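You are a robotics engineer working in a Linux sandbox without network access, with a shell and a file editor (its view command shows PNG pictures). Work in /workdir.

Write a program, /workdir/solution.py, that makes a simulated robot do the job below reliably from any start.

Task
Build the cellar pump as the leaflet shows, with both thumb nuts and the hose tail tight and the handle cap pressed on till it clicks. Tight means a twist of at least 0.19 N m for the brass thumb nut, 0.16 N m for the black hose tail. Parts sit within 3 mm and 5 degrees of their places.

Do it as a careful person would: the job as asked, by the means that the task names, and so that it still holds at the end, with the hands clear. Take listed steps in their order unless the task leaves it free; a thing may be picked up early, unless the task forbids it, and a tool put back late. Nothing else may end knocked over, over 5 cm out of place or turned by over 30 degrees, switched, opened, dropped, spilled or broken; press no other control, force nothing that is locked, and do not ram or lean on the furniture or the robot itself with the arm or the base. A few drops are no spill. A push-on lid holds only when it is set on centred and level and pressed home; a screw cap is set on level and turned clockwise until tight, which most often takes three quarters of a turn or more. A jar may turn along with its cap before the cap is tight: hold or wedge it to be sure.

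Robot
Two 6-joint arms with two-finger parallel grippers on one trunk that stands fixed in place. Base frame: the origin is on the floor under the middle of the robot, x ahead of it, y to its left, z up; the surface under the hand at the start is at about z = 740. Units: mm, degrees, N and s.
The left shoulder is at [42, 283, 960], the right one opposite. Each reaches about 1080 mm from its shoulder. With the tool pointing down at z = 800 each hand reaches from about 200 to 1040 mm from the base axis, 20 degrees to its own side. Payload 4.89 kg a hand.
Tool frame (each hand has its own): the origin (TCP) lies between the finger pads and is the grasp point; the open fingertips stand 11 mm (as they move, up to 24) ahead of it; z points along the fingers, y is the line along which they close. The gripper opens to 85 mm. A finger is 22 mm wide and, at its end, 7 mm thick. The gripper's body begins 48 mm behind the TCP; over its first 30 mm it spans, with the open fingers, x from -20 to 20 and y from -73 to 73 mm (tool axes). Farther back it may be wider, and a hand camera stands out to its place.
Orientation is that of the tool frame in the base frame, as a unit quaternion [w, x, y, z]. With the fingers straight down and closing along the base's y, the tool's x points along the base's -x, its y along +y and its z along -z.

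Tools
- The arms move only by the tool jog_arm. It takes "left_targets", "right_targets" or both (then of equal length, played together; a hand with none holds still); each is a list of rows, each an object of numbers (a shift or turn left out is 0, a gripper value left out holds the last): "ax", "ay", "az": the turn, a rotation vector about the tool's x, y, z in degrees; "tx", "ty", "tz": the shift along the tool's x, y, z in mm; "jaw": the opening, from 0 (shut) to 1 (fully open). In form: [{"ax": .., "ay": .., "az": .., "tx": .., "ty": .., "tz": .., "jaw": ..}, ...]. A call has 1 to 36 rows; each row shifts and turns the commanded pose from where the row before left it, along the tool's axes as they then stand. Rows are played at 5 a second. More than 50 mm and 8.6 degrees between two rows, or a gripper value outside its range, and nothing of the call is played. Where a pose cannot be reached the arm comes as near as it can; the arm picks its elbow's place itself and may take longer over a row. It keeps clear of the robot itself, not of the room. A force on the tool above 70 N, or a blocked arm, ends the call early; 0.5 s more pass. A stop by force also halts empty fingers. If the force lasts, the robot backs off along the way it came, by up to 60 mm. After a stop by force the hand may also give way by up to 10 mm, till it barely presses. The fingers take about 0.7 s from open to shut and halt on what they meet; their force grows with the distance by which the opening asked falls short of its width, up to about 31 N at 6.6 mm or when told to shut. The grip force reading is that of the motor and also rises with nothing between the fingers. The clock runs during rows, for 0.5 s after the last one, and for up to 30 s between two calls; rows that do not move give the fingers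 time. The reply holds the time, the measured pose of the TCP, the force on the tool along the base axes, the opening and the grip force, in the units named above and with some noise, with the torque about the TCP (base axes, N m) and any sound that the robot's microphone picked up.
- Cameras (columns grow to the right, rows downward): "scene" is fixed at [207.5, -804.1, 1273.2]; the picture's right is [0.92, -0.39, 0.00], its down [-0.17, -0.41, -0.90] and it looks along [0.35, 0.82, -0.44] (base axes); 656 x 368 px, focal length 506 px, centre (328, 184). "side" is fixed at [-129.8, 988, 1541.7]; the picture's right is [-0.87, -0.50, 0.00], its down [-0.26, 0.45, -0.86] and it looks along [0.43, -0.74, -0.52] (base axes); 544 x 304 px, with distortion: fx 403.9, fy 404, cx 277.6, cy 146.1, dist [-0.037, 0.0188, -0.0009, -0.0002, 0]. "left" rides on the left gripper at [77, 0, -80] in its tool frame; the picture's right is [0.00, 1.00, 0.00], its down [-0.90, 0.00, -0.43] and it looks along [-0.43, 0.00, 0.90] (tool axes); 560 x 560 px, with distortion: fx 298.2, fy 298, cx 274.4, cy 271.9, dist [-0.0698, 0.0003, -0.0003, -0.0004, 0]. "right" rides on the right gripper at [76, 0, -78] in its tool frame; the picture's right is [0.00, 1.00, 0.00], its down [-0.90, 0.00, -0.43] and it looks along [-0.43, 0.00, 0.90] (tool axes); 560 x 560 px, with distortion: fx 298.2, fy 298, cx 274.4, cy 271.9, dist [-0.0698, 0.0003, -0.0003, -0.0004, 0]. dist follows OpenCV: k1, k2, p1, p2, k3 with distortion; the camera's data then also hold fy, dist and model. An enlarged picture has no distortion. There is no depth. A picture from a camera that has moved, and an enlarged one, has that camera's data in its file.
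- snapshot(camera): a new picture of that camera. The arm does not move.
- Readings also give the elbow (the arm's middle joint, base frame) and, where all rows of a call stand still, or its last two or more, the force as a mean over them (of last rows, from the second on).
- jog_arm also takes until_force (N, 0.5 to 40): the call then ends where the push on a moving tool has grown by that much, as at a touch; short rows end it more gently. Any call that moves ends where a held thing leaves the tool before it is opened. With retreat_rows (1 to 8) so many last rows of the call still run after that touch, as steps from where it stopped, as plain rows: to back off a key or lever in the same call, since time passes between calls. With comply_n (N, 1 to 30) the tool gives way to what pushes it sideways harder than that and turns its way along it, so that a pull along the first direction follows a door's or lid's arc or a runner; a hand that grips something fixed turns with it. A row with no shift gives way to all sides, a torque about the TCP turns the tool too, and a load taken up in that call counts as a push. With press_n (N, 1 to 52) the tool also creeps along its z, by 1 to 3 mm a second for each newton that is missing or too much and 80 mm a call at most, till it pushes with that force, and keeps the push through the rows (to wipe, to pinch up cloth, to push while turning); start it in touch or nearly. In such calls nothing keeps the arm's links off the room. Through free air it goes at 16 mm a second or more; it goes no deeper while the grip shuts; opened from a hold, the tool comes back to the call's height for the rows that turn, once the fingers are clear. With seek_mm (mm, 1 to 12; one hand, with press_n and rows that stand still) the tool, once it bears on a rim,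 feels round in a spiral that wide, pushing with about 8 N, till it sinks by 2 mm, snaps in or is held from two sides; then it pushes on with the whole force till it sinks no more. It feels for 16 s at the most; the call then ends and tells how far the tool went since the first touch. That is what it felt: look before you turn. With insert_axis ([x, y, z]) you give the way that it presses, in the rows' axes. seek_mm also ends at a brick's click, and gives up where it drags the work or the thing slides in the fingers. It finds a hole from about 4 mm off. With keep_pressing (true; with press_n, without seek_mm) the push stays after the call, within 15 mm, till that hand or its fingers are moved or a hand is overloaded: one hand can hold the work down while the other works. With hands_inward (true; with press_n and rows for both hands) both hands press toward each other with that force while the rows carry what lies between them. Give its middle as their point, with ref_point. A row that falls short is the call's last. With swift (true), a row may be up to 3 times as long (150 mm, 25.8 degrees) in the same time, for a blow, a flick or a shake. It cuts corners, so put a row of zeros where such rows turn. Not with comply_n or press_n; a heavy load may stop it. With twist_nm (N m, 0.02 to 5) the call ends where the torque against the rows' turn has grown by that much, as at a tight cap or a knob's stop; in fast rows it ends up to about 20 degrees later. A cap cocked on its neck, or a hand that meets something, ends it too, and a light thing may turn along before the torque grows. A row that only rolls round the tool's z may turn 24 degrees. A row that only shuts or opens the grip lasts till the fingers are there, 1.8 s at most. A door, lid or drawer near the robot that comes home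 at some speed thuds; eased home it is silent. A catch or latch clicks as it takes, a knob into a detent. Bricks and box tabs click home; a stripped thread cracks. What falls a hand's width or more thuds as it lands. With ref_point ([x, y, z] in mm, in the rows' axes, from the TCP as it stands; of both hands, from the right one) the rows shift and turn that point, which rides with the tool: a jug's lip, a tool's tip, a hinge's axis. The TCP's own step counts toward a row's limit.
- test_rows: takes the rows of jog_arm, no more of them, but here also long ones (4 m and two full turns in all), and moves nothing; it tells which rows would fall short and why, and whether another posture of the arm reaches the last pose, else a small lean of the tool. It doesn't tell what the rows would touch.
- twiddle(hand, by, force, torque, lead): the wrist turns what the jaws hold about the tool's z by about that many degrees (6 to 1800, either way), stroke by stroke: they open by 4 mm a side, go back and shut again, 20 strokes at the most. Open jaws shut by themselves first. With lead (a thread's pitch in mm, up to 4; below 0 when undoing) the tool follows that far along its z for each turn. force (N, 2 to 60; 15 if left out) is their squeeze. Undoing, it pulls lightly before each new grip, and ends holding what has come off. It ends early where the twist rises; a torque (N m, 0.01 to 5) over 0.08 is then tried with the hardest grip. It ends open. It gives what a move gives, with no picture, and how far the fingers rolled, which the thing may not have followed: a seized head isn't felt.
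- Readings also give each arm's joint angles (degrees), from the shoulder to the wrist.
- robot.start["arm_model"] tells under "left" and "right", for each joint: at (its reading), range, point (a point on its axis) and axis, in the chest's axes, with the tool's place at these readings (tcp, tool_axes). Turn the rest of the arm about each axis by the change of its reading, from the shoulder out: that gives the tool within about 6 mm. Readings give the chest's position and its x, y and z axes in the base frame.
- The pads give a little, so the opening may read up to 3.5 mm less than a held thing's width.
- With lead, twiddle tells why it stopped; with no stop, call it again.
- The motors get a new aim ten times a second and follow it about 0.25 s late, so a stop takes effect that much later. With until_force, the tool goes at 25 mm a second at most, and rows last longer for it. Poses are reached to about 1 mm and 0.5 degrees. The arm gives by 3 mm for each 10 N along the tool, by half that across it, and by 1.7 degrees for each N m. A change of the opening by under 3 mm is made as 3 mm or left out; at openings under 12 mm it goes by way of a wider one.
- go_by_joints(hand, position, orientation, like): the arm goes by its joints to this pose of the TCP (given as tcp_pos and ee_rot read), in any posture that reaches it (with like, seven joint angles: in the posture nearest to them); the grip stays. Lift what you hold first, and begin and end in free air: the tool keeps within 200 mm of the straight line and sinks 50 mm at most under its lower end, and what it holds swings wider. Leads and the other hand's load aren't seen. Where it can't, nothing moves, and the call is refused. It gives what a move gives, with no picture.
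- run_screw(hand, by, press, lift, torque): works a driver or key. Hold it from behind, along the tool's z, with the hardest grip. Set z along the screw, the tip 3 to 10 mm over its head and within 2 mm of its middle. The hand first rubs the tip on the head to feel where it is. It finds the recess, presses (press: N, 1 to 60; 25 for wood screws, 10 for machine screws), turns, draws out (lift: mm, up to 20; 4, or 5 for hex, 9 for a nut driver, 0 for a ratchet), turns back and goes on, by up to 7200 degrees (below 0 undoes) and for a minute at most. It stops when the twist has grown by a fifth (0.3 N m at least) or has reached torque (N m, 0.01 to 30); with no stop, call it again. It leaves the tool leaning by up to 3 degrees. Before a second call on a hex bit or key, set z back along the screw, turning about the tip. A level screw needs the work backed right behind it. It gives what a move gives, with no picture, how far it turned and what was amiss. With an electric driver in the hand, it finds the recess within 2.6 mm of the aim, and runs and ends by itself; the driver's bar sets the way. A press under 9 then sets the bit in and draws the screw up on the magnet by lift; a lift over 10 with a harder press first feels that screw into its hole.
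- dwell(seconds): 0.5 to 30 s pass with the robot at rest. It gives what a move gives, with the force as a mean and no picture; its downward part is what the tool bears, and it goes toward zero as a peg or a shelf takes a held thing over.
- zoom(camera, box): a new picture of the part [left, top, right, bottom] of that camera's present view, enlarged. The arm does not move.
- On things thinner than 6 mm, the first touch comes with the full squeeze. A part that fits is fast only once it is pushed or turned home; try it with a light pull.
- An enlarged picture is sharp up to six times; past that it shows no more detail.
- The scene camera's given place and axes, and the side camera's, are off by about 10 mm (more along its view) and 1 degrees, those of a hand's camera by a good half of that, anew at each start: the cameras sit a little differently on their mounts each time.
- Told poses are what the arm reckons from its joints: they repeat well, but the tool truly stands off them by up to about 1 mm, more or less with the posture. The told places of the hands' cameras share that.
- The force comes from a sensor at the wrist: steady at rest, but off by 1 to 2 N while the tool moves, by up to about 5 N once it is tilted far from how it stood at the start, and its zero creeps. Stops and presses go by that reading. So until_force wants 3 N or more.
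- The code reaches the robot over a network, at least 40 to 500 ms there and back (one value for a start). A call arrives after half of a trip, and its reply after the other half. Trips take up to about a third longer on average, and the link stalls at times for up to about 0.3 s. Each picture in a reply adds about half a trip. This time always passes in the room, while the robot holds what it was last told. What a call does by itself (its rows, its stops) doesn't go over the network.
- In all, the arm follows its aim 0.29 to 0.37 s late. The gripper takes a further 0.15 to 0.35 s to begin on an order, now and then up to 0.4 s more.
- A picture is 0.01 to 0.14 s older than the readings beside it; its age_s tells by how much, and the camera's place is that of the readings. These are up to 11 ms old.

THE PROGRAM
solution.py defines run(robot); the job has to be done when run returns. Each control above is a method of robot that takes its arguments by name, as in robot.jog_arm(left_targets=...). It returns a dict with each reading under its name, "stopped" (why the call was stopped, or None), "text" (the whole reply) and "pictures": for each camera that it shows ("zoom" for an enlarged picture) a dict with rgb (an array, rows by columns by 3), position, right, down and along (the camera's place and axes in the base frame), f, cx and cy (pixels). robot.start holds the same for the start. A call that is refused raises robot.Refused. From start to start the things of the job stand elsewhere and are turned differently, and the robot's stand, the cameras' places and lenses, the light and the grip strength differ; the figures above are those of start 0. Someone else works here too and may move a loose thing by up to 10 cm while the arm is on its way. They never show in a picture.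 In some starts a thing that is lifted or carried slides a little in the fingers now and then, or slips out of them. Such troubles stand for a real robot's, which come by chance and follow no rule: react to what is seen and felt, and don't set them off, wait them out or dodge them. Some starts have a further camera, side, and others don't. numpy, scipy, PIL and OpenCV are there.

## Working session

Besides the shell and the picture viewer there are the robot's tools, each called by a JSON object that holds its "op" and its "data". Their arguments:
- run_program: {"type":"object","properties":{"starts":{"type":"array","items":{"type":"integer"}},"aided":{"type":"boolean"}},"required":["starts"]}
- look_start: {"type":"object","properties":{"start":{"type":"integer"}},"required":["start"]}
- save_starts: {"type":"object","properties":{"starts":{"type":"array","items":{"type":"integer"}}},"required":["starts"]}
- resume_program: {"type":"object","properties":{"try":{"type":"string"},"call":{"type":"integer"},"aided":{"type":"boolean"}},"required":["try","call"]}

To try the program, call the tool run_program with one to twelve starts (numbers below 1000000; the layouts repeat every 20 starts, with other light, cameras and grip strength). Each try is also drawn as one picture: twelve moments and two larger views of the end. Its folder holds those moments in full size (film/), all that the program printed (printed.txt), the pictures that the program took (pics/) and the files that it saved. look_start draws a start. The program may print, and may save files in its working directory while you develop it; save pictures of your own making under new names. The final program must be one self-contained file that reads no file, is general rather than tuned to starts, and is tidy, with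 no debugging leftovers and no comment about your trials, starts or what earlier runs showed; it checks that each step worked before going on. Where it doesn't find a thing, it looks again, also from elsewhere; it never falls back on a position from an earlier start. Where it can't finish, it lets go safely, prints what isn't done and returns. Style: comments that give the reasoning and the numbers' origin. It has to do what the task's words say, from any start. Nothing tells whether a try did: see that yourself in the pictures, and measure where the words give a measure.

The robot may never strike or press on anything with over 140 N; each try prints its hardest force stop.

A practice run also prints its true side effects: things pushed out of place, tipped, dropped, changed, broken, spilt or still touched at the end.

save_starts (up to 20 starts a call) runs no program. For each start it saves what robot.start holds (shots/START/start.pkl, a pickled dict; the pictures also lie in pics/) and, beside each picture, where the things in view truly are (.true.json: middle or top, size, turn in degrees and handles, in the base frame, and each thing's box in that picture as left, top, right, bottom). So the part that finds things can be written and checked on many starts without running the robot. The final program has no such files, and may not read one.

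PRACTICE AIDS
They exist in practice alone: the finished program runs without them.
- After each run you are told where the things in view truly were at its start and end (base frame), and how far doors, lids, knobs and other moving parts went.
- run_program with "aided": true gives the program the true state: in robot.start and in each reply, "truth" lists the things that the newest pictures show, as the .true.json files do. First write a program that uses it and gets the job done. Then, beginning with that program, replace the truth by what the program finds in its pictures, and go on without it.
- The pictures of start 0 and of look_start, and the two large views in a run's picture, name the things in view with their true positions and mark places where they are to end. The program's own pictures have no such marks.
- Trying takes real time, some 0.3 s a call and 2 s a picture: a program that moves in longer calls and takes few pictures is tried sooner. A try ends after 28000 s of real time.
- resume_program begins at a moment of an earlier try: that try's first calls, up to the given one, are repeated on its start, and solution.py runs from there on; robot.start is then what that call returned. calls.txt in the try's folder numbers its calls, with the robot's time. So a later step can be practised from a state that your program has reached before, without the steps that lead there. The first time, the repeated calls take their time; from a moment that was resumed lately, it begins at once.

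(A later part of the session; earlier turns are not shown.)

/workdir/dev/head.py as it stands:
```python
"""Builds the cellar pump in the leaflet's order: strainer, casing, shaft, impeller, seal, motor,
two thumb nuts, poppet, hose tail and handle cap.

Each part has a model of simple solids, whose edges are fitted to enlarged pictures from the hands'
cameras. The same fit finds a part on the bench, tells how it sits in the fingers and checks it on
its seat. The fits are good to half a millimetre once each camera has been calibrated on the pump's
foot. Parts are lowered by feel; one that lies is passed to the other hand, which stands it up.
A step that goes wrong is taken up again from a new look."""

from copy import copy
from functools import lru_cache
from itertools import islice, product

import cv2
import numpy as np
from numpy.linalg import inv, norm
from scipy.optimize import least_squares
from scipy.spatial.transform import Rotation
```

```bash
cd /workdir; cat dev/p4_hand.py dev/p5_bench.py
```

```text
# ------------------------------------------------------------------ one arm with its gripper and camera

DOWN = turn(y=180)  # fingers straight down, the camera on the side of the robot
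ROW_KEYS = ('tx', 'ty', 'tz', 'ax', 'ay', 'az')
STILL = {'tx': 0.0}
GIVE = np.array([0.15, 0.15, 0.3])  # mm that the tool gives for each newton, along its axes
# Joint limits that keep clear of the stretched and the folded elbow, of the wrist's flip and of
# the hand meeting its own forearm.
SOFT_LIMITS = np.array([(-160, 160), (-85, 105), (-1, 1), (10, 155), (0, 200), (20, 160), (-168, 168)])


class Trouble(Exception):
    """Something did not go as planned; the step is taken up again from a new look."""


def opening(gap):
    return {'jaw': float(np.clip(gap / 85, 0, 1))}


def posture(T):
    """A tool pose as place, lean from straight down (two numbers) and turn about its own axis."""
    lean = swing(-UP, T[:3, 2])
    return np.r_[T[:3, 3], rotvec(lean)[:2], heading((inv(lean) @ T @ DOWN)[:3, 0])]


def tool_at(x, y, z, lean_x=0.0, lean_y=0.0, yaw=0.0):
    return shift(x, y, z) @ turn(lean_x, lean_y) @ turn(z=yaw) @ DOWN


class Hand:
    def __init__(self, robot, side):
        self.robot, self.side = robot, side
        self.sign = 1 if side == 'left' else -1
        self.read(robot.start)
        model = robot.start['arm_model'][side]
        self.zero, self.pivots, self.axes = (np.array(model[k], float) for k in ('at', 'point', 'axis'))
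        self.pivots += robot.start['chest position']
        self.zero_tool = self.aim = self.tool
        ranges = np.array(model['range'], float)
        self.limits = np.maximum(SOFT_LIMITS[:, 0], ranges[:, 0]), np.minimum(SOFT_LIMITS[:, 1], ranges[:, 1])
        self.lens = robot.start['pictures'][side]
        self.mount = inv(self.tool) @ View(self.lens).told
        self.correction = np.eye(4)  # from the camera's told pose to its true one
        self.clicked = False  # whether a click was heard while this hand moved

    def read(self, reply):
        w, *xyz = reply[f'{self.side}_ee_rot']
        self.tool = shift(*reply[f'{self.side}_tcp_pos'])
        self.tool[:3, :3] = Rotation.from_quat([*xyz, w]).as_matrix()
        self.joints = np.array(reply[f'{self.side}_joint angles'], float)
        self.force = np.array(reply[f'{self.side}_ft_force'], float)
        self.torque = np.array(reply[f'{self.side}_ft_torque'], float)
        self.gap = float(reply[f'{self.side}_finger_gap'])
        self.squeeze = float(reply[f'{self.side}_gripper_force'])
        return reply

    # ---- kinematics

    def chain(self, joints):
        """The tool's pose, and a point on each joint's axis and its direction."""
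        T, pivots, axes = np.eye(4), [], []
        for pivot, axis, change in zip(self.pivots, self.axes, joints - self.zero):
            pivots.append(place(T, pivot))
            axes.append(T[:3, :3] @ axis)
            step = turn(*axis * change)
            step[:3, 3] = pivot - step[:3, :3] @ pivot
            T = T @ step
        return T @ self.zero_tool, np.array(pivots), np.array(axes)

    def bones(self, joints):
        """Points along the middle of the forearm, the wrist and the gripper."""
        T, pivots, _ = self.chain(joints)
        corners = [*pivots[3:], T[:3, 3]]
        return np.vstack([np.linspace(a, b, 8) for a, b in zip(corners, corners[1:])])

    def solve(self, goal, joints):
        """The joint angles for a pose near to that of the given ones; None if there are none."""
        for _ in range(12):
            T, pivots, axes = self.chain(joints)
            spin = cv2.Rodrigues(goal[:3, :3] @ T[:3, :3].T)[0].ravel()
            error = np.r_[goal[:3, 3] - T[:3, 3], 200 * spin]
            if norm(error) < 2:
                return joints
            J = np.c_[np.cross(axes, T[:3, 3] - pivots), 200 * axes].T
            change = np.degrees(J.T @ np.linalg.solve(J @ J.T + 25 * np.eye(6), error))
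            joints = joints + change * min(1.0, 25 / np.abs(change).max())
        return None

    def line(self, start, joints, goal):
        """A straight way from start to goal, as (first posture, last posture, last joints), turning
        whichever way round the wrist allows; None if the arm cannot follow it."""
        a, b = posture(start), posture(goal)
        short = wrap(b[5] - a[5])
        slack = np.minimum(self.limits[0], joints - 1), np.maximum(self.limits[1], joints + 1)
        for yaw in (short, short - np.copysign(360, short)):
            b[5], q = a[5] + yaw, joints
            count = 1 + int(max(norm((b - a)[:3]) / 90, norm((b - a)[3:5]) / 15, abs(yaw) / 45))
            for u in np.arange(1, count + 1) / count:
                q = self.solve(tool_at(*a + (b - a) * u), q)
                if q is None or (q < slack[0]).any() or (q > slack[1]).any():
                    break
            else:
                return a, b.copy(), q
        return None

    def reach(self, goal):
        """The joint angles at a pose, coming from where the arm stood at first; None if out of reach."""
        way = self.line(self.zero_tool, self.zero, goal)
        return None if way is None else way[2]

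    def eased(self, goal):
        """The pose, or if that is too far out, the same with the tool leaning back as little as will do."""
        axis = unit(np.cross(goal[:3, 3] - self.pivots[0], UP))
        poses = (about(goal[:3, 3], turn(*axis * lean)) @ goal for lean in (0, 8, 16, 24))
        return next((T for T in poses if self.reach(T) is not None), goal)

    # ---- moving

    def jog(self, rows, **options):
        reply = self.robot.jog_arm(**{f'{self.side}_targets': rows}, **options)
        self.follow(rows, reply)
        return reply

    def follow(self, rows, reply):
        """Keeps track of the commanded pose, on which the next rows build. The arm comes to rest
        up to 0.5 mm off it, so one reading tells it only roughly."""
        self.read(reply)
        self.clicked |= any(sound in str(reply.get('heard')) for sound in ('snap', 'click'))
        start = self.aim
        for row in rows:
            step = [row.get(key, 0.0) for key in ROW_KEYS]
            self.aim = self.aim @ shift(*step[:3]) @ turn(*step[3:])
        relaxed = self.tool @ shift(*-GIVE * (self.force @ self.tool[:3, :3]) * (norm(self.force) > 3))
        off = inv(self.aim) @ relaxed
        lost = reply['stopped'] or norm(off[:3, 3]) > 2 or norm(rotvec(off)) > 1
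        far = norm(self.aim[:3, 3] - start[:3, 3]) > 100
        self.aim = relaxed if lost else (self.aim @ shift(*off[:3, 3] * (0.8 if far else 0.3))
                                         @ turn(*rotvec(off) * 0.3))

    def rows_through(self, poses, start=None):
        steps = [inv(a) @ b for a, b in zip([self.aim if start is None else start, *poses], poses)]
        return [dict(zip(ROW_KEYS, map(float, np.r_[step[:3, 3], rotvec(step)]))) for step in steps]

    def glide(self, stops, speed=1.0):
        """A pose for each row of a way through free air: straight from stop to stop, easing in and
        out, at up to 80 mm and 18 degrees a row."""
        poses, at, joints = [], self.aim, self.joints
        for stop in stops:
            way = self.line(at, joints, stop)
            if way is None:
                raise Trouble(f'the {self.side} arm cannot reach a pose')
            a, b, joints = way
            length = max(norm((b - a)[:3]) / 80, (norm((b - a)[3:5]) + abs(b[5] - a[5])) / 18) / speed
            pace, at = np.array([0.25]), stop
            while pace.sum() < length:
                row = np.arange(len(pace) + 1)
                pace = np.minimum(1, 0.25 + 0.35 * np.minimum(row, row[::-1]))
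            poses += [tool_at(*a + (b - a) * u) for u in np.cumsum(pace) / pace.sum()]
        return poses

    def go(self, *stops, speed=1.0, gap=None):
        """Moves through the stops; the fingers take this opening on the way."""
        play({self: self.glide(stops, speed)}, gap)

    def settle(self, goal, within=0.6):
        """Goes to the goal, and again till the readings have it close enough across the tool."""
        for _ in range(4):
            off = inv(goal) @ self.tool
            if norm(off[:3, 3] * [1, 1, 0.4]) < within and norm(rotvec(off)) < 0.5:
                break
            self.go(goal)

    def feel(self, force, *legs):
        """Moves along legs, each a goal and the mm to a row, till the push has grown by `force`.
        Tells whether it has. A stop takes 0.35 s, in which 1.5 mm a row add 9 N."""
        poses, start = [], self.aim
        for goal, step in legs:
            rest = inv(start) @ goal
            count = 1 + int(max(norm(rest[:3, 3]) / step, norm(rotvec(rest)) / 4))
            poses += [start @ shift(*rest[:3, 3] * u) @ turn(*rotvec(rest) * u)
                      for u in np.arange(1, count + 1) / count]
            start = goal
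        return any(self.jog(self.rows_through(poses[first:first + 35]) + [STILL], until_force=force)['stopped']
                   for first in range(0, len(poses), 35))

    def jaws(self, gap, *stops):
        """Opens or shuts the fingers, and when they are there goes through the stops."""
        self.jog([opening(gap), *self.rows_through(self.glide(stops, 0.4)), STILL])

    def holds(self, width):
        """Whether there is a thing this wide between the fingers; even the soft seal takes 1 N."""
        return abs(self.gap - width) < 3.8 and self.squeeze > 0.45

    # ---- looking

    def camera_over(self, point, away, lean_x=0.0, lean_y=0.0, yaw=0.0, inward=0.0):
        """The tool pose from which the camera sees the point `away` mm off: straight along the
        tool, or by `inward` degrees toward the fingers."""
        sight = place(turn(y=-inward), UP * away)
        return tool_at(*point, lean_x, lean_y, yaw) @ shift(*-self.mount[:3, 3] - sight)

    def eye(self, tool=None):
        return ((self.tool if tool is None else tool) @ self.mount @ self.correction)[:3, 3]

    def look(self, points, border=8.0):
        """An enlarged picture of the room round these points."""
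        p = place(inv(self.tool @ self.mount @ self.correction), np.atleast_2d(points))
        depth = np.maximum(p[:, 2:], 20)
        xy = np.clip(p[:, :2] / depth, -1.2, 1.2)
        bent = xy * (1 + self.lens['dist'][0] * (xy * xy).sum(1, keepdims=True))
        uv = [self.lens['cx'], self.lens['cy']] + self.lens['f'] * bent
        side = min(self.lens['rgb'].shape[:2])
        # Past six times an enlarged picture shows no more.
        half = np.clip(np.ptp(uv, axis=0).max() / 2 + border * self.lens['f'] / depth.mean(),
                       side / 11, side / 2)
        middle = np.clip((uv.min(0) + uv.max(0)) / 2, half, side - half)
        return self.picture([int(round(c)) for c in (*middle - half, *middle + half)])

    def picture(self, frame):
        return View(self.robot.zoom(camera=self.side, box=frame)['pictures']['zoom'], self.correction)


def play(ways, gap=None):
    """Plays the poses of one hand or of both together, 35 rows to a call."""
    longest = max(map(len, ways.values()))
    for first in range(0, longest, 35):
        count = min(35, longest - first) + 1
        rows = {hand: (hand.rows_through(poses[first:first + 35]) + [STILL] * count)[:count]
                for hand, poses in ways.items()}
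        for hand in ways if gap else ():
            rows[hand][count // 3] = {**rows[hand][count // 3], **opening(gap)}
        robot = next(iter(ways)).robot
        reply = robot.jog_arm(swift=True, **{f'{hand.side}_targets': rows[hand] for hand in ways})
        for hand in ways:
            hand.follow(rows[hand], reply)
        if reply['stopped']:
            raise Trouble(f"an arm was stopped: {reply['stopped']}")
# ------------------------------------------------------------------ the leaflet's steps

# A model in the right place has half of its edges or more borne out, one in a wrong place a quarter.
SURE, LIKELY, FAINT = 0.5, 0.33, 0.2


class Piece:
    """One step of the leaflet: a part, where it belongs, how it is held for that, and where it is."""

    def __init__(self, part, seat, entry, tip, width, bears=0.0, guide=None, spins=range(0, 360, 15),
                 size=None, twist=None, pitch=None, wrench=None):
        self.part, self.name = part, part.name
        self.seat = shift(*seat)  # its place in the foot's frame
        self.entry = entry  # how far above that it first meets the pump
        self.bears = bears  # and how far above that it stops sliding on
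        self.tip, self.width = tip, width  # the fingertips' height on it, and its width there
        self.size = size or width  # its width there when the fingers do not squeeze it
        self.guide = guide  # the piece that guides it, if that is not the foot
        self.spins = spins  # the ways round in which the fingers may take it
        self.twist, self.pitch = twist, pitch  # if it is screwed on: N m that make it tight, mm a turn
        self.wrench = wrench or (tip, self.size)  # where the fingers take it to turn it
        self.play = bears + 5 if twist else 0.0  # how far above its seat it may be let go
        self.rest = None  # its pose while no hand has it; None while that is not known
        self.mark = 0.0  # how well the pictures bore that out when it was found
        self.hand = self.grasp = None  # the hand that has it, and its pose in that tool's frame
        self.span = None  # the fingers' opening when they had shut on it
        self.carried = False  # whether a hand has had it
        self.last_seen = None  # where it was let go or went missing
        self.misses = []  # where a hand went for it in vain
        self.fitted = self.done = False  # whether it is on the pump, and its step finished

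    @property
    def pose(self):
        return self.hand.tool @ self.grasp if self.hand else self.rest

    @property
    def shape(self):
        return SQUEEZED_SEAL if self.part is SEAL and self.hand and self.hand.gap < 50 else self.part

    def points(self):
        return place(self.pose, self.shape.skin)

    def opened(self, width):
        """The opening with which the fingers come round it for a grip this wide: 8 mm to spare on each side."""
        return round(min(85, width + self.size - self.width + 16))

    def release(self):
        self.last_seen = place(self.pose, self.part.middle)
        self.rest, self.hand = self.pose, None

    def lose(self):
        self.release()
        self.rest, self.fitted = None, False


def leaflet():
    """Steps 2 to 11; the foot of step 1 stands ready. Each seat is the top of what carries it.
    The first nut comes up twice: it is tightened after the second."""
    strainer = Piece(STRAINER, (0, 0, 10), 25, 5, 58)
    casing = Piece(CASING, (0, 0, 30), 48, 5, 72, spins=(48, 132, 228, 312))
    shaft = Piece(SHAFT, (0, 0, 14), 20, 46, 6)
    impeller = Piece(IMPELLER, (0, 0, 34), 46, 24, 19.8, guide=shaft)
    seal = Piece(SEAL, (0, 0, 49), 31, -0.5, SEAL_SQUEEZE, 5.0, casing, size=59)
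    motor = Piece(MOTOR, (0, 0, 57), 23, 54, 55.8)
    nuts = [Piece(NUT, (x, 0, 63), 15, 5, 25.6, 5.9, twist=0.19, pitch=1.0) for x in (-STUD, STUD)]
    poppet = Piece(POPPET, (0, -OUTLET, 62), 12, 17.5, 9.8, guide=casing)
    tail = Piece(TAIL, (0, -OUTLET, 60), 31, 36, 20.5, 7.5, casing, twist=0.16, pitch=2.5, wrench=(9, 39))
    cap = Piece(CAP, (0, 0, 137), 9, 18, 8, 1.0, motor, spins=(0, 180))
    return [strainer, casing, shaft, impeller, seal, motor, *nuts, nuts[0], poppet, tail, cap]


# ------------------------------------------------------------------ moving about the bench


class Bench:
    """Knows where everything is, and moves the hands clear of it."""

    def __init__(self, robot):
        self.robot = robot
        self.hands = [Hand(robot, 'right'), Hand(robot, 'left')]
        self.steps = leaflet()
        self.pieces = list(dict.fromkeys(self.steps))
        self.foot = None

    def other(self, hand):
        return self.hands[hand is self.hands[0]]

    def held(self, hand):
        return next((piece for piece in self.pieces if piece.hand is hand), None)

    def clicked(self):
        return any(hand.clicked for hand in self.hands)

    def standing(self, skip=()):
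        """The pieces that have been found and are in no hand."""
        return [piece for piece in self.pieces
                if piece.rest is not None and not piece.hand and piece not in skip]

    def loose(self):
        return [piece for piece in self.pieces if not piece.fitted and not piece.hand]

    def ceiling(self):
        """The height that is clear of the loose parts, wherever someone may have moved them."""
        return self.foot[2, 3] + 14 + max([SHAFT_BLOCK.high] + [piece.part.height for piece in self.loose()])

    def room(self, points, skip=(), most=30.0):
        """The least distance from these points to anything on the bench."""
        local = place(inv(self.foot), points)
        least = min(most, distance(BENCH, local).min())
        low = local[:, 2] < 30 + most
        if low.any():
            least = min(least, distance(FIXTURES, local[low]).min())
        for part, T in [(FOOT, self.foot)] + [(piece.part, piece.rest) for piece in self.standing(skip)]:
            near = norm(points - place(T, part.middle), axis=1) < part.radius + least
            if near.any():
                least = min(least, distance(part.solids, place(inv(T), points[near])).min())
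        return float(least)

    def way(self, hand, goal, gap=None):
        """The stops of the lowest way to the goal that crosses the bench above the ceiling and
        keeps 18 mm from everything, or as much as its ends do. None if there is none."""
        piece, start = self.held(hand), hand.tool
        points = gripper_skin(round(hand.gap))
        if piece:
            points = np.vstack([points, place(piece.grasp, piece.shape.skin)])
        elif gap:
            points = np.vstack([points[::2], gripper_skin(round(gap))[::2]])
        ends = [(T[:3, 3], self.room(place(T, points))) for T in (start, goal)]
        ceiling = self.ceiling() - 3

        def free(T):
            at, swept = T[:3, 3], place(T, points)
            if swept[:, 2].min() < ceiling and min(norm((at - end)[:2]) for end, _ in ends) > 15:
                return False
            return self.room(swept, most=19) >= min(18, *(room - 2 + 0.5 * norm((at - end)[:2]) for end, room in ends))

        low, top = sorted((start[2, 3], goal[2, 3]))
        for height in (low, *np.arange(low + 20, top, 30), *(top + np.arange(0, 240, 30))):
            stops = [hand.eased(shift(z=height - T[2, 3]) @ T) for T in (start, goal) if height > T[2, 3] + 1] + [goal]
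            at, joints = start, hand.joints
            for stop in stops:
                line = hand.line(at, joints, stop)
                if line is None:
                    break
                a, b, joints = line
                count = 1 + int(norm((b - a)[:3]) / 15 + norm((b - a)[3:]) / 10)
                if not all(free(tool_at(*a + (b - a) * u)) for u in np.arange(1, count + 1) / count):
                    break
                at = stop
            else:
                return stops
        return None

    def move(self, hand, goal, gap=None):
        """Takes a hand to a pose, by way of its parking place if need be, opening it to `gap`."""
        stops = self.way(hand, goal, gap)
        if stops is None and self.way(hand, self.parking(hand)):
            self.move(hand, self.parking(hand))
            stops = self.way(hand, goal, gap)
        if stops is None:
            raise Trouble(f'there is no free way for the {hand.side} hand')
        hand.go(*stops, speed=0.6 if self.held(hand) else 1.0, gap=gap)

    def parking(self, hand):
        return tool_at(500, 0.5 * self.foot[1, 3] + hand.sign * 500, self.foot[2, 3] + 280)

    def park(self, hand):
        if norm(hand.tool - self.parking(hand)) > 10:
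            self.move(hand, self.parking(hand))

    def travel(self, hand, goal, gap=None):
        """Takes one hand to a pose, with the other out of its way."""
        self.park(self.other(hand))
        self.move(hand, goal, gap)

    # ---- measuring

    def screens(self, skip=()):
        """Everything but the foot that may hide a thing, as (solids, pose)."""
        return ([(piece.shape.solids, piece.pose) for piece in self.pieces
                 if piece.pose is not None and piece not in skip]
                + [(fingers(round(hand.gap)), hand.tool) for hand in self.hands]
                + [(FIXTURES[1:], self.foot)])

    def others(self, piece):
        """The foot, the shaft's block and all other pieces that stand on the bench, as solids."""
        return ([Placed(FOOT.solids + [SHAFT_BLOCK] * (piece.part is not SHAFT), self.foot)]
                + [Placed(other.part.solids, other.rest) for other in self.standing([piece])])

    def measure(self, piece, at, views, reach, trust):
        """Fits a piece near a pose. Gives how well the best view bears it out, and its pose."""
        screens = self.screens([piece]) + [(FOOT.solids, self.foot)]
        shape, axes = (piece.shape, piece.hand.tool[:3, :3]) if trust is PINCHED else (piece.part, np.eye(3))
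        T, support = fit(shape.solids, at, views, reach, trust, screens, axes)
        log('    measure', piece.name, (inv(self.foot) @ T)[:3, 3], rotvec(inv(self.foot) @ swing(UP, T[:3, 2]) @ self.foot)[:2], wrap(heading(T[:3, 0]) - heading(self.foot[:3, 0])), np.array(support))
        return max(support), piece.part.alike(T, at)

    def measure_held(self, piece, views, offset=np.eye(4)):
        """Finds how the piece sits in the fingers now: it may have slid or swung between the pads.
        `offset` takes this arm's poses to those of the views."""
        tool = offset @ piece.hand.tool
        before = tool @ piece.grasp
        support, T = self.measure(piece, before, views, 2.0, PINCHED)
        if support < SURE or piece.part.apart(T, before)[0] > 2:
            pads = place(tool, UP * (tip_depth(piece.hand.gap) - 10))
            slides = [shift(z=-down) @ about(pads, turn(*tool[:3, 1] * tilt))
                      for down in (-4, 0, 4, 8, 13) for tilt in (0, -8, 8, -18, 18)]
            better, other = best_of(self.measure(piece, slide @ before, views, 2.5, PINCHED) for slide in slides)
            if better > support + 0.1:
                support, T = self.measure(piece, other, views, 1.5, PINCHED)
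        log('  held', piece.name, support, (inv(before) @ T)[:3, 3], rotvec(inv(before) @ T))
        if support < LIKELY:
            raise Trouble(f'the {piece.name} is not seen in the fingers')
        piece.grasp = inv(tool) @ T

    def seated(self, piece, T, higher=0.0):
        """Whether a pose is on the seat, or up to so many mm over it. The task allows 3 mm and
        5 degrees; half a mm and a degree of that are kept for the error of the pictures."""
        seat = self.foot @ piece.seat
        off, turned = piece.part.apart(T, shift(z=np.clip(T[2, 3] - seat[2, 3], 0, higher)) @ seat)
        return off < 2.5 and turned < 4

    def sits(self, piece, views, least):
        """The pose of a piece if the views show it on its seat, or on its thread, and bear that
        out well enough; else None. It is also sought higher up, where it may have stuck."""
        seat = piece.part.alike(self.foot @ piece.seat, piece.pose)
        fits = [self.measure(piece, shift(z=higher) @ seat, views, 2.0, GUIDED)
                for higher in np.arange(0, max(8, piece.play + 1), 3.5)]
        # Long straight edges fit at any height, so a pose off the seat has to fit clearly better.
        _, support, T = best_of((support + 0.1 * self.seated(piece, T, piece.play), support, T) for support, T in fits)
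        log('  sits', piece.name, support, (inv(seat) @ T)[:3, 3], rotvec(inv(seat) @ T))
        return T if support > least and self.seated(piece, T, piece.play) else None

    def calibrate(self, hand):
        """Finds how the camera truly sits on the hand, from the foot seen in six postures."""
        seen, middle = [], UP * 25
        for away, lean_x, lean_y, yaw in ((330, 0, 0, 0), (260, 0, -28, 0), (260, -28 * hand.sign, 0, 0),
                                          (230, 0, 0, -75), (230, 0, 0, 75), (230, 0, 0, 0)):
            goal = hand.camera_over(place(self.foot, middle), away, lean_x, lean_y, yaw)
            if hand.reach(goal) is None:
                continue
            self.travel(hand, goal)
            view = hand.look(place(self.foot, FOOT.skin), 20)
            own = [(fingers(round(hand.gap)), hand.tool)]
            _, T = Sketch(view, hand).slide(FOOT, self.foot, 20)
            T, _ = fit(FOOT.solids, T, [view], 5.0, (8.0, 2.0), own)
            T, (support,) = fit(FOOT.solids, T, [view], 1.5, (8.0, 2.0), own)
            log('calibrate', hand.side, T[:3, 3], rotvec(T), support)
            if support > LIKELY:
                seen.append((view.told, inv(view.camera) @ T))
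        if len(seen) < 4:
            raise Trouble('the foot was not seen well enough')

        def unpack(x):
            return shift(*x[:3]) @ turn(*x[3:6]), shift(*x[6:9]) @ self.foot @ turn(*x[9:])

        def misfit(x, felt):
            # The arm's own errors are about 0.3 mm and 0.1 degrees, the mount's 5 mm and 0.5.
            correction, foot = unpack(x)
            poses = [told @ correction @ relative for told, relative in seen]
            return np.concatenate([np.r_[(place(T, middle) - place(foot, middle)) / 0.3,
                                         rotvec(T @ inv(foot)) / 0.1] for T in poses]
                                  + [x[:3] / 5, x[3:6] / 0.5, (foot[2, 3] - np.array(felt)) / 0.05])

        def solve(*felt):
            best = least_squares(misfit, np.zeros(12), loss='soft_l1', f_scale=2.0, args=(felt,))
            hand.correction, foot = unpack(best.x)
            self.foot = shift(*foot[:3, 3]) @ turn(z=heading(foot[:3, 0]))
            log('  correction', best.x[:6], 'foot', foot[:3, 3], rotvec(foot), 'cost', best.cost)

        # The pictures leave the height open by 2 mm; a light touch on the foot's bush settles it.
        solve()
        touch = tool_at(*place(self.foot, UP * ON_BUSH), yaw=heading(self.foot[:3, 0]))
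        self.move(hand, shift(z=70) @ touch)
        hand.jaws(0, shift(z=10) @ touch)
        if not hand.feel(4, (shift(z=-7) @ touch, 0.8)):
            raise Trouble('the foot was not felt where it was seen')
        log('  touch', hand.tool[:3, 3], hand.force)
        solve(hand.tool[2, 3] - ON_BUSH)
        hand.go(shift(z=90) @ touch)

    def pump(self, skip=()):
        """The pump as built so far, in the foot's frame."""
        return FOOT.solids + [Placed(piece.part.solids, inv(self.foot) @ piece.rest)
                              for piece in self.standing(skip) if piece.fitted]

    def watch(self, hand, points):
        """Brings the other hand to where its camera sees these points from the side, as near to
        square to this hand's view as the pump and the fingers allow. Gives the hands that see."""
        helper, middle = self.other(hand), points.mean(0)
        own, bones = heading(hand.eye() - middle), hand.bones(hand.joints)
        solids = [Placed(self.pump(), self.foot), Placed(fingers(round(hand.gap)), hand.tool)]
        choices = []
        for side in helper.sign * np.arange(50, 151, 20):
            lean = 30 * unit(np.cross(UP, turn(z=side)[:3, 0]))
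            goal = helper.camera_over(middle, 330, *lean[:2], side - 180, 30)
            joints = helper.reach(goal)
            if joints is not None and norm(helper.bones(joints)[:, None] - bones, axis=2).min() > 150:
                shown = 1 - hidden(solids, points, helper.eye(goal)).mean()
                choices.append((shown * (0.3 + abs(np.sin(np.radians(side - own)))), goal))
        for _, goal in best_first(choices):
            stops = self.way(helper, goal, 85)
            if stops:
                helper.go(*stops, gap=85)
                return [hand, helper]
        return [hand]

    def survey(self, hands, piece):
        """Pictures of the pump and of a piece at it. An arm's reckoning is off by up to a millimetre,
        so each camera is then shifted till it has the pump where it is known to stand. Gives the
        views and the shift of the first."""
        corners = place(self.foot, [(x, y, z) for x in (-80, 80) for y in (-45, 45) for z in (0, 40)])
        screens = self.screens([other for other in self.pieces if other.fitted and other is not piece])
        views, shifts = [], []
        for hand in hands:
            view = hand.look(np.vstack([piece.points(), corners]), 3)
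            # The nest lets the foot turn by two degrees.
            T, (support,) = fit(self.pump([piece]), self.foot, [view], 2.5, (1.5, (0.05, 0.05, 1.5)), screens)
            log('    survey', hand.side, (inv(self.foot) @ T)[:3, 3], rotvec(inv(self.foot) @ T), support)
            shifts.append(self.foot @ inv(T) if support > LIKELY else np.eye(4))
            view.camera = shifts[-1] @ view.camera
            views.append(view)
        return views, shifts[0]

    def check(self, piece, hands, least):
        """Whether a piece that no hand holds is seen on its seat; if in doubt, it looks from the side too."""
        for _ in range(2):
            T = self.sits(piece, self.survey(hands, piece)[0], least)
            if T is not None:
                piece.rest, piece.fitted = T, True
                return True
            if len(hands) < 2:
                hands = self.watch(hands[0], place(piece.rest, piece.part.few))
        return False
```

```bash
cd /workdir; ls runs/030_start111; cat runs/030_start111/printed.txt; wc -l runs/030_start111/calls.txt; sed -n 1,12p runs/030_start111/calls.txt | cut -c1-300; cat dev/harness.py dev/build.py dev/tq.sh
```

```text
calls.txt
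film
film.png
pics
printed.txt
solution.py
Not done: thumb nut (on, but not felt to be tight).
437 runs/030_start111/calls.txt
1 2.2 s jog_arm
2 2.4 s zoom
3 2.7 s zoom
4 3.1 s zoom
5 3.4 s zoom
6 8.2 s jog_arm
7 10.4 s jog_arm
8 10.6 s zoom
9 12.7 s jog_arm
10 12.8 s zoom
11 15.1 s jog_arm
12 15.2 s zoom


# ==== DEV HARNESS (not part of the final program)
import pickle as _pk, os as _os, time as _time
np.set_printoptions(precision=2, suppress=True, linewidth=170)
def _pack(r):
    r=dict(r); r['pictures']={k:{**p,'rgb':cv2.imencode('.png',np.ascontiguousarray(p['rgb']),[cv2.IMWRITE_PNG_COMPRESSION,1])[1]} for k,p in r.get('pictures',{}).items()}; return r
def _unpack(r):
    r=dict(r); r['pictures']={k:{**p,'rgb':cv2.imdecode(p['rgb'],1)} for k,p in r.get('pictures',{}).items()}; return r
def _tape(path,most=10**9):
    out=[]
    with open(path,'rb') as f:
        while len(out)<most:
            try: out.append(_pk.load(f))
            except EOFError: break
    return out
class _End(BaseException): pass
class _Rec:
    def __init__(s, robot, replay=None, upto=0, state=None):
        s.robot=robot; s.n=0; s.t=0; s.upto=upto; s.tape=_tape(replay) if replay and upto else None; s.state=state
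        s.Refused=robot.Refused if robot else type('Refused',(Exception,),{})
        s.start=_unpack(_tape(replay,1)[0][2]) if replay else robot.start
        s.f=open('tape.pkl','wb') if robot else None; s.last=s.start; s.log('start',{},s.start)
        if state:
            s.n=state['n']
            for _ in range(s.n): s.log('skip',{},{})
    def log(s,name,kw,r):
        if s.f: _pk.dump((name,kw,_pack(r)),s.f); s.f.flush()
    def __getattr__(s,name):
        def call(**kw):
            s.n+=1
            if s.tape and s.n<=s.upto:
                if s.n>=len(s.tape): raise _End('end of tape')
                n2,kw2,r=s.tape[s.n]; r=_unpack(r); kw=kw2
                if n2!=name: raise _End(f'replay diverged at {s.n}: {name} vs {n2}')
                if 'refused' in r: raise s.Refused(r['refused'])
            elif s.robot is None: raise _End('end of replay')
            else:
                try: r=getattr(s.robot,name)(**kw)
                except s.Refused as e:
                    s.log(name,kw,{'refused':str(e)}); log(name,'REFUSED',e); raise
            if name=='zoom' and s.f and _JOB:
                with open('states.pkl','ab') as f: _pk.dump(_state(_JOB),f)
            s.log(name,kw,r); s.last=r; s.t=r.get('t',s.t)
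            extra=[l for l in r['text'].split('\n') if not l.startswith(('t:','left','right','chest','taken','truth')) and 'of its own' not in l and 'changed by as much as was asked' not in l]
            if extra: log('       ~',name,' | '.join(extra)[:400])
            return r
        return call
_R=None
_print=print
_LOG=None
def log(*a):
    global _LOG
    if _R and _R.tape and _R.robot and _R.n<_R.upto: return
    if _R and _R.robot and not _LOG: _LOG=open('log.txt','w')
    _print(f'#{_R.n} {_R.t:.0f}s' if _R else '',*[round(float(x),2) if isinstance(x,(float,np.floating)) else x for x in a],flush=True,file=_LOG)
def print(*a):
    log('PRINT',*a)
    if _LOG: _print(*a,flush=True)
def _plain(o): return {k:v for k,v in vars(o).items() if k in KEEP}
KEEP=('tool','aim','joints','gap','squeeze','force','torque','correction','clicked','grasp','rest','span','carried','last_seen','misses','mark','laid_out_n','fitted','done','foot')
def _state(job,label=None): return dict(n=_R.n,label=label,job=_plain(job),hands=[_plain(h) for h in job.hands],pieces=[(_plain(p),job.hands.index(p.hand) if p.hand else None) for p in job.pieces])
_JOB=None; _init=Bench.__init__
def _init2(s,robot):
    global _JOB; _init(s,robot); _JOB=s
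Bench.__init__=_init2
def checkpoint(job,label):
    st=_state(job,label)
    if _R.robot: _pk.dump(st,open(f'ck_{label}.pkl','wb'))
    log('#### checkpoint',label,'cpu',_time.process_time(),'real',round(_time.time()-_T0))
def restore(job):
    st=_R.state
    if not st: return None
    vars(job).update(st['job'])
    for p,(d,k) in zip(job.pieces,st['pieces']): vars(p).update(d); p.hand=None if k is None else job.hands[k]
    for h,d in zip(job.hands,st['hands']): vars(h).update(d)
    return st['label']
_run=run; _T0=_time.time()
def run(robot):
    global _R
    _R=_Rec(robot,REPLAY,UPTO,_pk.load(open(STATE,'rb')) if STATE else None); t0=_time.process_time()
    try: _run(_R)
    finally: print('sim',round(_R.t),'cpu',round(_time.process_time()-t0),'calls',_R.n)
"""build.py : dev solution.py with the harness; build.py resume RUN LABEL : from a checkpoint; build.py replay RUN UPTO [CKRUN LABEL]; build.py final : the clean program"""
import sys,glob,re,os,pickle
def source(extra=True):
    fs=['/workdir/dev/head.py']+sorted(glob.glob('/workdir/dev/p[0-9]*.py'))+(sorted(glob.glob('/workdir/dev/y_*.py')) if extra else [])
    return '\n\n\n'.join(open(f).read().strip('\n') for f in fs)+'\n'
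def rundir(r): return sorted(glob.glob(f'/workdir/runs/{r}*'),key=len)[0]
def dev(a):
    tape=state=None; upto=0
    if a: tape=rundir(a[1])+'/tape.pkl'
    if a and a[0]=='resume': state=rundir(a[1])+f'/ck_{a[2]}.pkl'
    if a and a[0]=='replay':
        upto=int(a[2])
        if len(a)>3: state=rundir(a[3])+f'/ck_{a[4]}.pkl'
    if state and a[0]=='resume': print('resume at',os.path.basename(rundir(a[1])),'call',pickle.load(open(state,'rb'))['n'])
    return source()+f'\nREPLAY,UPTO,STATE={tape!r},{upto},{state!r}\n'+open('/workdir/dev/harness.py').read()
if __name__=='__main__':
    a=sys.argv[1:]
    if a==['final']:
        s=source(False); s=re.sub(r'^ *(log|checkpoint)\(.*\n','',s,flags=re.M)
    else: s=dev(a)
    compile(s,'solution.py','exec'); open('/workdir/solution.py','w').write(s); print(len(s.split('\n')),'lines')
#!/bin/bash
# twist readings of a run's screwing steps
for r in "$@"; do echo == $r; grep -E "spun|probe|stroke|closed 2[56]|checkpoint (6|7|8|10)" /workdir/runs/$r/log.txt | awk '/checkpoint 6/{p=1} p' | sed -E 's/\[[^]]*\]//g; s/^#[0-9]+ //' | awk '{ if ($2=="probe") printf "%s ",$4; else if ($2=="spun") {if ($3>0.05) printf "S%s ",$3; else printf "."} else if ($2=="stroke") printf "k%.0f ",$5; else if ($2=="closed") printf "grip %s ",$4; else print "|",$1}'; done
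```

```bash
cd /workdir; cat dev/p6_find.py; for r in runs/030_start1*; do echo "== $r: $(wc -l < $r/calls.txt) calls; $(tail -1 $r/calls.txt | cut -c1-60)"; cat $r/printed.txt; done
```

```text
# ------------------------------------------------------------------ finding the parts

# Shifts (x, y) of the place from which the bench is looked over, for when a thing is not found.
OUTLOOKS = ((0, 0), (-130, 0), (60, -190), (60, 190))


class Finder(Bench):
    """Finds the foot and the loose parts in pictures from the hands."""

    def __init__(self, robot):
        super().__init__(robot)
        self.first_look, self.laid_out = [], {}  # the first pictures of the parts, and where each was in them

    def overview(self, x, y):
        """Four pictures of the bench, from both hands high over either side of this place.
        Together they span about 450 mm ahead and 1100 across."""
        play({hand: hand.glide([hand.eased(shift(z=max(2, TABLE + 260 - hand.tool[2, 3])) @ hand.tool),
                                tool_at(x, y + 240 * hand.sign, TABLE + 390)]) for hand in self.hands}, 85)
        return [Sketch(hand.picture([left, 10, left + 320, 330]), hand) for hand in self.hands for left in (10, 230)]

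    def find_foot(self):
        def level(spot):
            return [shift(*spot[:2], TABLE + BOARD) @ turn(z=spin) for spin in range(0, 180, 10)]

        spots = np.array([(x, y, TABLE + 30) for x in range(320, 961, 40) for y in range(-400, 401, 40)])
        for dx, dy in OUTLOOKS:
            sketches = self.overview(620 + dx, dy)
            found = []
            for T in search(FOOT, sketches, spots, level):
                for sketch in sketches:
                    if sketch.view.shows(place(T, FOOT.few)).all():
                        fitted, (support,) = fit(FOOT.solids, T, [sketch.view], 6.0, (10.0, (1, 1, 8)))
                        ends = [fitted, fitted @ turn(z=180)]
                        arrows = [sketch.area('yellow', place(end, ARROW), 10) for end in ends]
                        log('  foot', fitted[:3, 3], rotvec(fitted), support, arrows)
                        if support > LIKELY and max(arrows) > 20 + 2 * min(arrows):
                            found.append((support, ends[int(np.argmax(arrows))]))
            if found:
                _, T = best_of(found)
                self.foot = shift(*T[:3, 3]) @ turn(z=heading(T[:3, 0]))
                return
        raise Trouble('the pump foot was not found')

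    def resting(self, part, spot, anyhow):
        """The poses in which a part may rest at a spot: as laid out, or fallen anyhow."""
        local = place(inv(self.foot), spot) * [1, 1, 0]
        spins = np.arange(0, part.period or 1, 10)
        turns = [turn(z=spin) for spin in spins]
        # Near the board's edge a part may lean outward, with one side on the bench.
        outward = local - np.clip(local, [-310, -80, 0], [310, 160, 0])
        if 0 < norm(outward) < 90:
            turns += [turn(*tilt * unit(np.cross(UP, outward))) @ each for tilt in (11, 22) for each in turns]
        # The tail and the poppet stand on little, and are as likely to lie; the shaft stands only in a hole.
        if anyhow or part in (TAIL, POPPET):
            turns = [] if part is SHAFT else turns
            turns += [turn(y=180) @ turn(z=spin) for spin in spins if part not in REVERSIBLE]
            tilts = (90,) if part is SHAFT else (68, 90, 108)
            turns += [turn(z=way) @ turn(y=tilt) @ turn(z=spin)
                      for way, tilt, spin in product(range(0, 360, 15), tilts, range(0, part.period or 1, 90))]
        # What has fallen may also have come to rest on the pump.
        lifts = (0, 30, 60) if anyhow and distance(FOOT.solids, local) < 25 else (0,)
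        poses = []
        for each in turns:
            T = shift(*local) @ each @ shift(*-part.middle)
            points = place(T, part.few)
            sunk = (ground(points, FIXTURES if part is SEAL else FIXTURES[:1]) - points[:, 2]).max()
            poses += [self.foot @ shift(z=sunk + lift) @ T for lift in lifts]
        return poses

    def judge(self, piece, T, sketches):
        """Fits a loose piece near a pose. Gives a mark for its edges and its colour, and the pose."""
        # A few edges that peep out from behind another thing would match anything.
        points, others = place(T, piece.part.few), self.others(piece)
        sketches = [sketch for sketch in sketches if sketch.view.shows(points).mean() > 0.85
                    and hidden(others, points, sketch.view.eye).mean() < 0.65]
        if not sketches:
            return 0.0, T
        views = [sketch.view for sketch in sketches]
        support, T = self.measure(piece, T, views, 3.0, LEVEL)
        better, leaning = self.measure(piece, T, views, 2.0, RESTING)
        if better > support + 0.03:
            support, T = better, leaning
        if piece.part in REVERSIBLE and T[2, 2] < 0:
            T = piece.part.flipped(T)
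        # Upside down is the less likely where the pictures leave it open.
        return (support * max(sketch.coloured(piece.part, T).item() for sketch in sketches)
                * (0.85 if T[2, 2] < -0.7 else 1)), T

    def leaning(self, part, T, sketches):
        """The likeliest pose of a part that is tipped from pose T, as it leans on something."""
        slid, low = [], place(T, part.few)[:, 2].min()
        sketches = [sketch for sketch in sketches if sketch.view.shows(T[:3, 3])] or sketches
        for way, tilt in product(range(0, 360, 45), (9, 18, 27)):
            tipped = about(place(T, part.middle), turn(*tilt * turn(z=way)[:3, 0])) @ T
            tipped = shift(z=low - place(tipped, part.few)[:, 2].min()) @ tipped
            slid += [sketch.slide(part, tipped, 8) for sketch in sketches]
        return best_of(slid)[1]

    def find(self, piece, sketches, spots, anyhow, guesses=(), misses=()):
        """Seeks a loose piece at the guessed poses and round these spots, and counts less what is
        near a place where it has been missed. Gives the best mark and pose."""
        part, others = piece.part, self.others(piece) + [Placed([LEAFLET], self.foot)]

        def free(T):
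            return (distance(others, place(T, part.few)) < 1).mean() < 0.25

        def weighed(T):
            mark, T = self.judge(piece, T, sketches)
            return mark * 0.7 ** sum(norm(place(T, part.middle) - miss) < 20 for miss in misses), T

        poses = search(part, sketches, spots, lambda spot: self.resting(part, spot, anyhow), free)
        best = best_of([(0.0, None), *map(weighed, (*guesses, *poses))])
        if anyhow and best[0] < SURE:
            best = best_of([best, *(weighed(self.leaning(part, T, sketches)) for T in poses[:6])])
        if best[1] is not None and part in (POPPET, NUT, SEAL):  # their two ends look much alike
            best = best_of([best, weighed(part.flipped(best[1]))])
        log('  find', piece.name, best[0], None if best[1] is None else (place(inv(self.foot) @ best[1], part.middle), round(angle(best[1][:3, 2], UP))))
        return best

    def find_again(self, piece, sketches, news, effort):
        """Seeks a loose piece as laid out, or near where it was; with an effort of 1 then anyhow and
        anywhere else, and with 2 even on the pump, which has the colours of many parts. `news` are
        the sketches without what cannot be this piece. Gives the best mark and pose."""
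        spots = place(self.foot, [(x, y, 15) for x in range(-520, 521, 40) for y in range(-400, 201, 40)])
        homes = [self.foot @ SHAFT_HOME] if piece.part is SHAFT else []
        as_laid = sketches, spots[distance(self.others(piece), spots) > piece.part.radius - 40], False, []
        if piece.last_seen is None:
            if homes:  # white and thin, it shows well only from close by, where it is checked
                return 1.0, homes[0]
            stages = [as_laid, (sketches, spots, True, [])]
        else:
            # Someone may have moved it by 100 mm; what fell may have rolled, or be on its seat.
            # What was missed may never have been there.
            near = norm((spots - piece.last_seen)[:, :2], axis=1) < 200
            apart = distance(FOOT.solids, place(inv(self.foot), spots) * [1, 1, 0]) >= 25
            seats = [shift(z=higher) @ self.foot @ piece.seat
                     for higher in np.arange(0, piece.bears + 2, 3) if piece.carried]
            stages = [(news, spots[near & apart], True, seats + homes), (news, spots[~near & apart], True, [])]
            if piece.misses:
                stages.append(as_laid)
            if piece.carried and effort > 1:
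                stages.append((news, spots[~apart], True, []))
        best = FAINT, None
        for stage in stages if effort else stages[:1]:
            best = best_of([best, self.find(piece, *stage, piece.misses)])
            if best[0] > LIKELY:
                break
        return best

    def look_round(self, wanted):
        """Looks the bench over till the wanted piece is found; a faint match counts only after a look
        from elsewhere. The others are checked too, the large ones first, as they hide and resemble
        small ones. What has gone missing is sought where the bench has changed since the first look."""
        best = FAINT, None
        for count, (dx, dy) in enumerate(OUTLOOKS):
            sketches = self.overview(self.foot[0, 3] + 15 + dx, self.foot[1, 3] + dy)
            loose = sorted(self.loose(), key=lambda piece: -piece.part.area)
            for piece in loose:
                if (piece.rest is not None and piece.part is not SHAFT
                        and any(sketch.view.shows(piece.points()).all() for sketch in sketches)
                        and self.judge(piece, piece.rest, sketches)[0] < FAINT):
                    piece.lose()
            for piece in (piece for piece in loose if piece.rest is None):
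                news = sketches
                if piece in self.laid_out and not count:
                    own = [points for other, points in self.laid_out.items() if other.part is piece.part]
                    news = [sketch.news(before, own) for sketch, before in zip(sketches, self.first_look)]
                piece.mark, piece.rest = self.find_again(piece, sketches, news, 1 + count if piece is wanted else 0)
            if not self.first_look:
                self.first_look, self.laid_out = sketches, {piece: piece.points() for piece in self.standing()}
            best = best_of([best, (wanted.mark, wanted.rest)])
            if best[0] > (FAINT if count else LIKELY):
                wanted.mark, wanted.rest = best
                return
            wanted.rest = None
        raise Trouble(f'the {wanted.name} was not found')
== runs/030_start100: 291 calls; 291 792.0 s jog_arm
The pump is built.
== runs/030_start101: 307 calls; 307 796.4 s jog_arm
The pump is built.
== runs/030_start102: 338 calls; 338 823.2 s jog_arm
The pump is built.
== runs/030_start103: 324 calls; 324 751.0 s jog_arm
With the thumb nut: the thumb nut has moved.
The pump is built.
== runs/030_start104: 338 calls; 338 898.0 s jog_arm
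With the sealing ring: the sealing ring is not seen in the fingers.
The pump is built.
== runs/030_start105: 459 calls; 459 984.3 s jog_arm
With the sealing ring: the sealing ring is not seen in the fingers.
With the sealing ring: the sealing ring is not seen in the fingers.
With the hose tail: the other hand does not see the hose tail.
The pump is built.
== runs/030_start106: 320 calls; 320 744.9 s jog_arm
The pump is built.
== runs/030_start107: 335 calls; 335 799.4 s jog_arm
The pump is built.
== runs/030_start108: 307 calls; 307 787.1 s jog_arm
The pump is built.
== runs/030_start109: 387 calls; 387 895.4 s jog_arm
With the thumb nut: the thumb nut has moved.
The pump is built.
== runs/030_start110: 382 calls; 382 884.1 s jog_arm
With the impeller: an arm was stopped: stopped in row 11 (right hand): the held thing left the tool; the commanded pose is now the measured one.
With the valve poppet: the valve poppet cannot be handed over.
The pump is built.
== runs/030_start111: 437 calls; 437 969.7 s jog_arm
Not done: thumb nut (on, but not felt to be tight).
```

```bash
cd /workdir; cat dev/old/y_nutx.py; ls dev/y_* 2>/dev/null; python3 dev/build.py
```

```text
# DEV: nut torque experiments
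def nutyaw(r, hand):
    th = r['truth']; th = th['things'] if isinstance(th, dict) else th
    nuts = [x for x in th if 'nut' in x['name']]
    x = min(nuts, key=lambda x: norm(np.array(x['centre']) - hand.tool[:3, 3]))
    f = [x['yaw'] for x in th if x['name'] == 'pump foot']
    return x['yaw'], f, x['centre'][2]
def run(robot):
    job = Job(robot); restore(job)
    piece = job.steps[7]; hand = job.hands[1]
    s = Screwing(hand, piece, job.broadside(piece)); s.base[:2] = hand.aim[:2, 3]; s.felt = True; job.follow_thread(s); s.zero = 0.0
    def note(*a):
        r = robot.last
        print(*a, 'yaw', round(posture(hand.tool)[5], 1), 'nut', nutyaw(r, hand), 'tq', hand.torque[2], 'F', hand.force, 'gap', hand.gap, 'z', hand.tool[2, 3], r['stopped'])
    def attempt(f):
        try: f()
        except (Trouble, robot.Refused) as e: print('TROUBLE', e)
    for k in range(2):
        s.spin(3); note('brisk')
    def push():
        s.play(s.new_grip(hand.aim) + [STILL]); s.play(hand.rows_through([s.pose(k / 6) for k in (1, 2, 3)])); note('mid')
        for k in range(5):
            hand.jog([{'tz': 1.5}, STILL]); note('push')
        hand.jaws(s.width + 6, s.pose(0.5))
    attempt(push)
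    def saw(higher, first, steps):
        hand.jaws(s.width + 6, s.pose(first, higher)); hand.jaws(0); note('saw grip', higher)
        for k in range(steps):
            hand.jog([{'az': 2.0}]); note('saw')
    attempt(lambda: saw(0, 0.3, 16))
    def deep():
        hand.jaws(s.width + 6, s.pose(0.5)); hand.feel(5, (s.pose(0.5, -4.5), 1.5)); note('deep')
        saw(-4.5, 0.3, 16)
        hand.jaws(s.width + 6, s.pose(0.5))
    attempt(deep)
    def twiddle(by, torque):
        hand.jaws(s.width + 6, s.pose(0.5)); note('before')
        r = robot.twiddle(hand='left', by=by, force=60, torque=torque, lead=1.0); hand.read(r); hand.aim = hand.tool; note('twiddle', by, torque)
    attempt(lambda: twiddle(30, 0.19))
    attempt(lambda: twiddle(30, 0.3))
2112 lines
```

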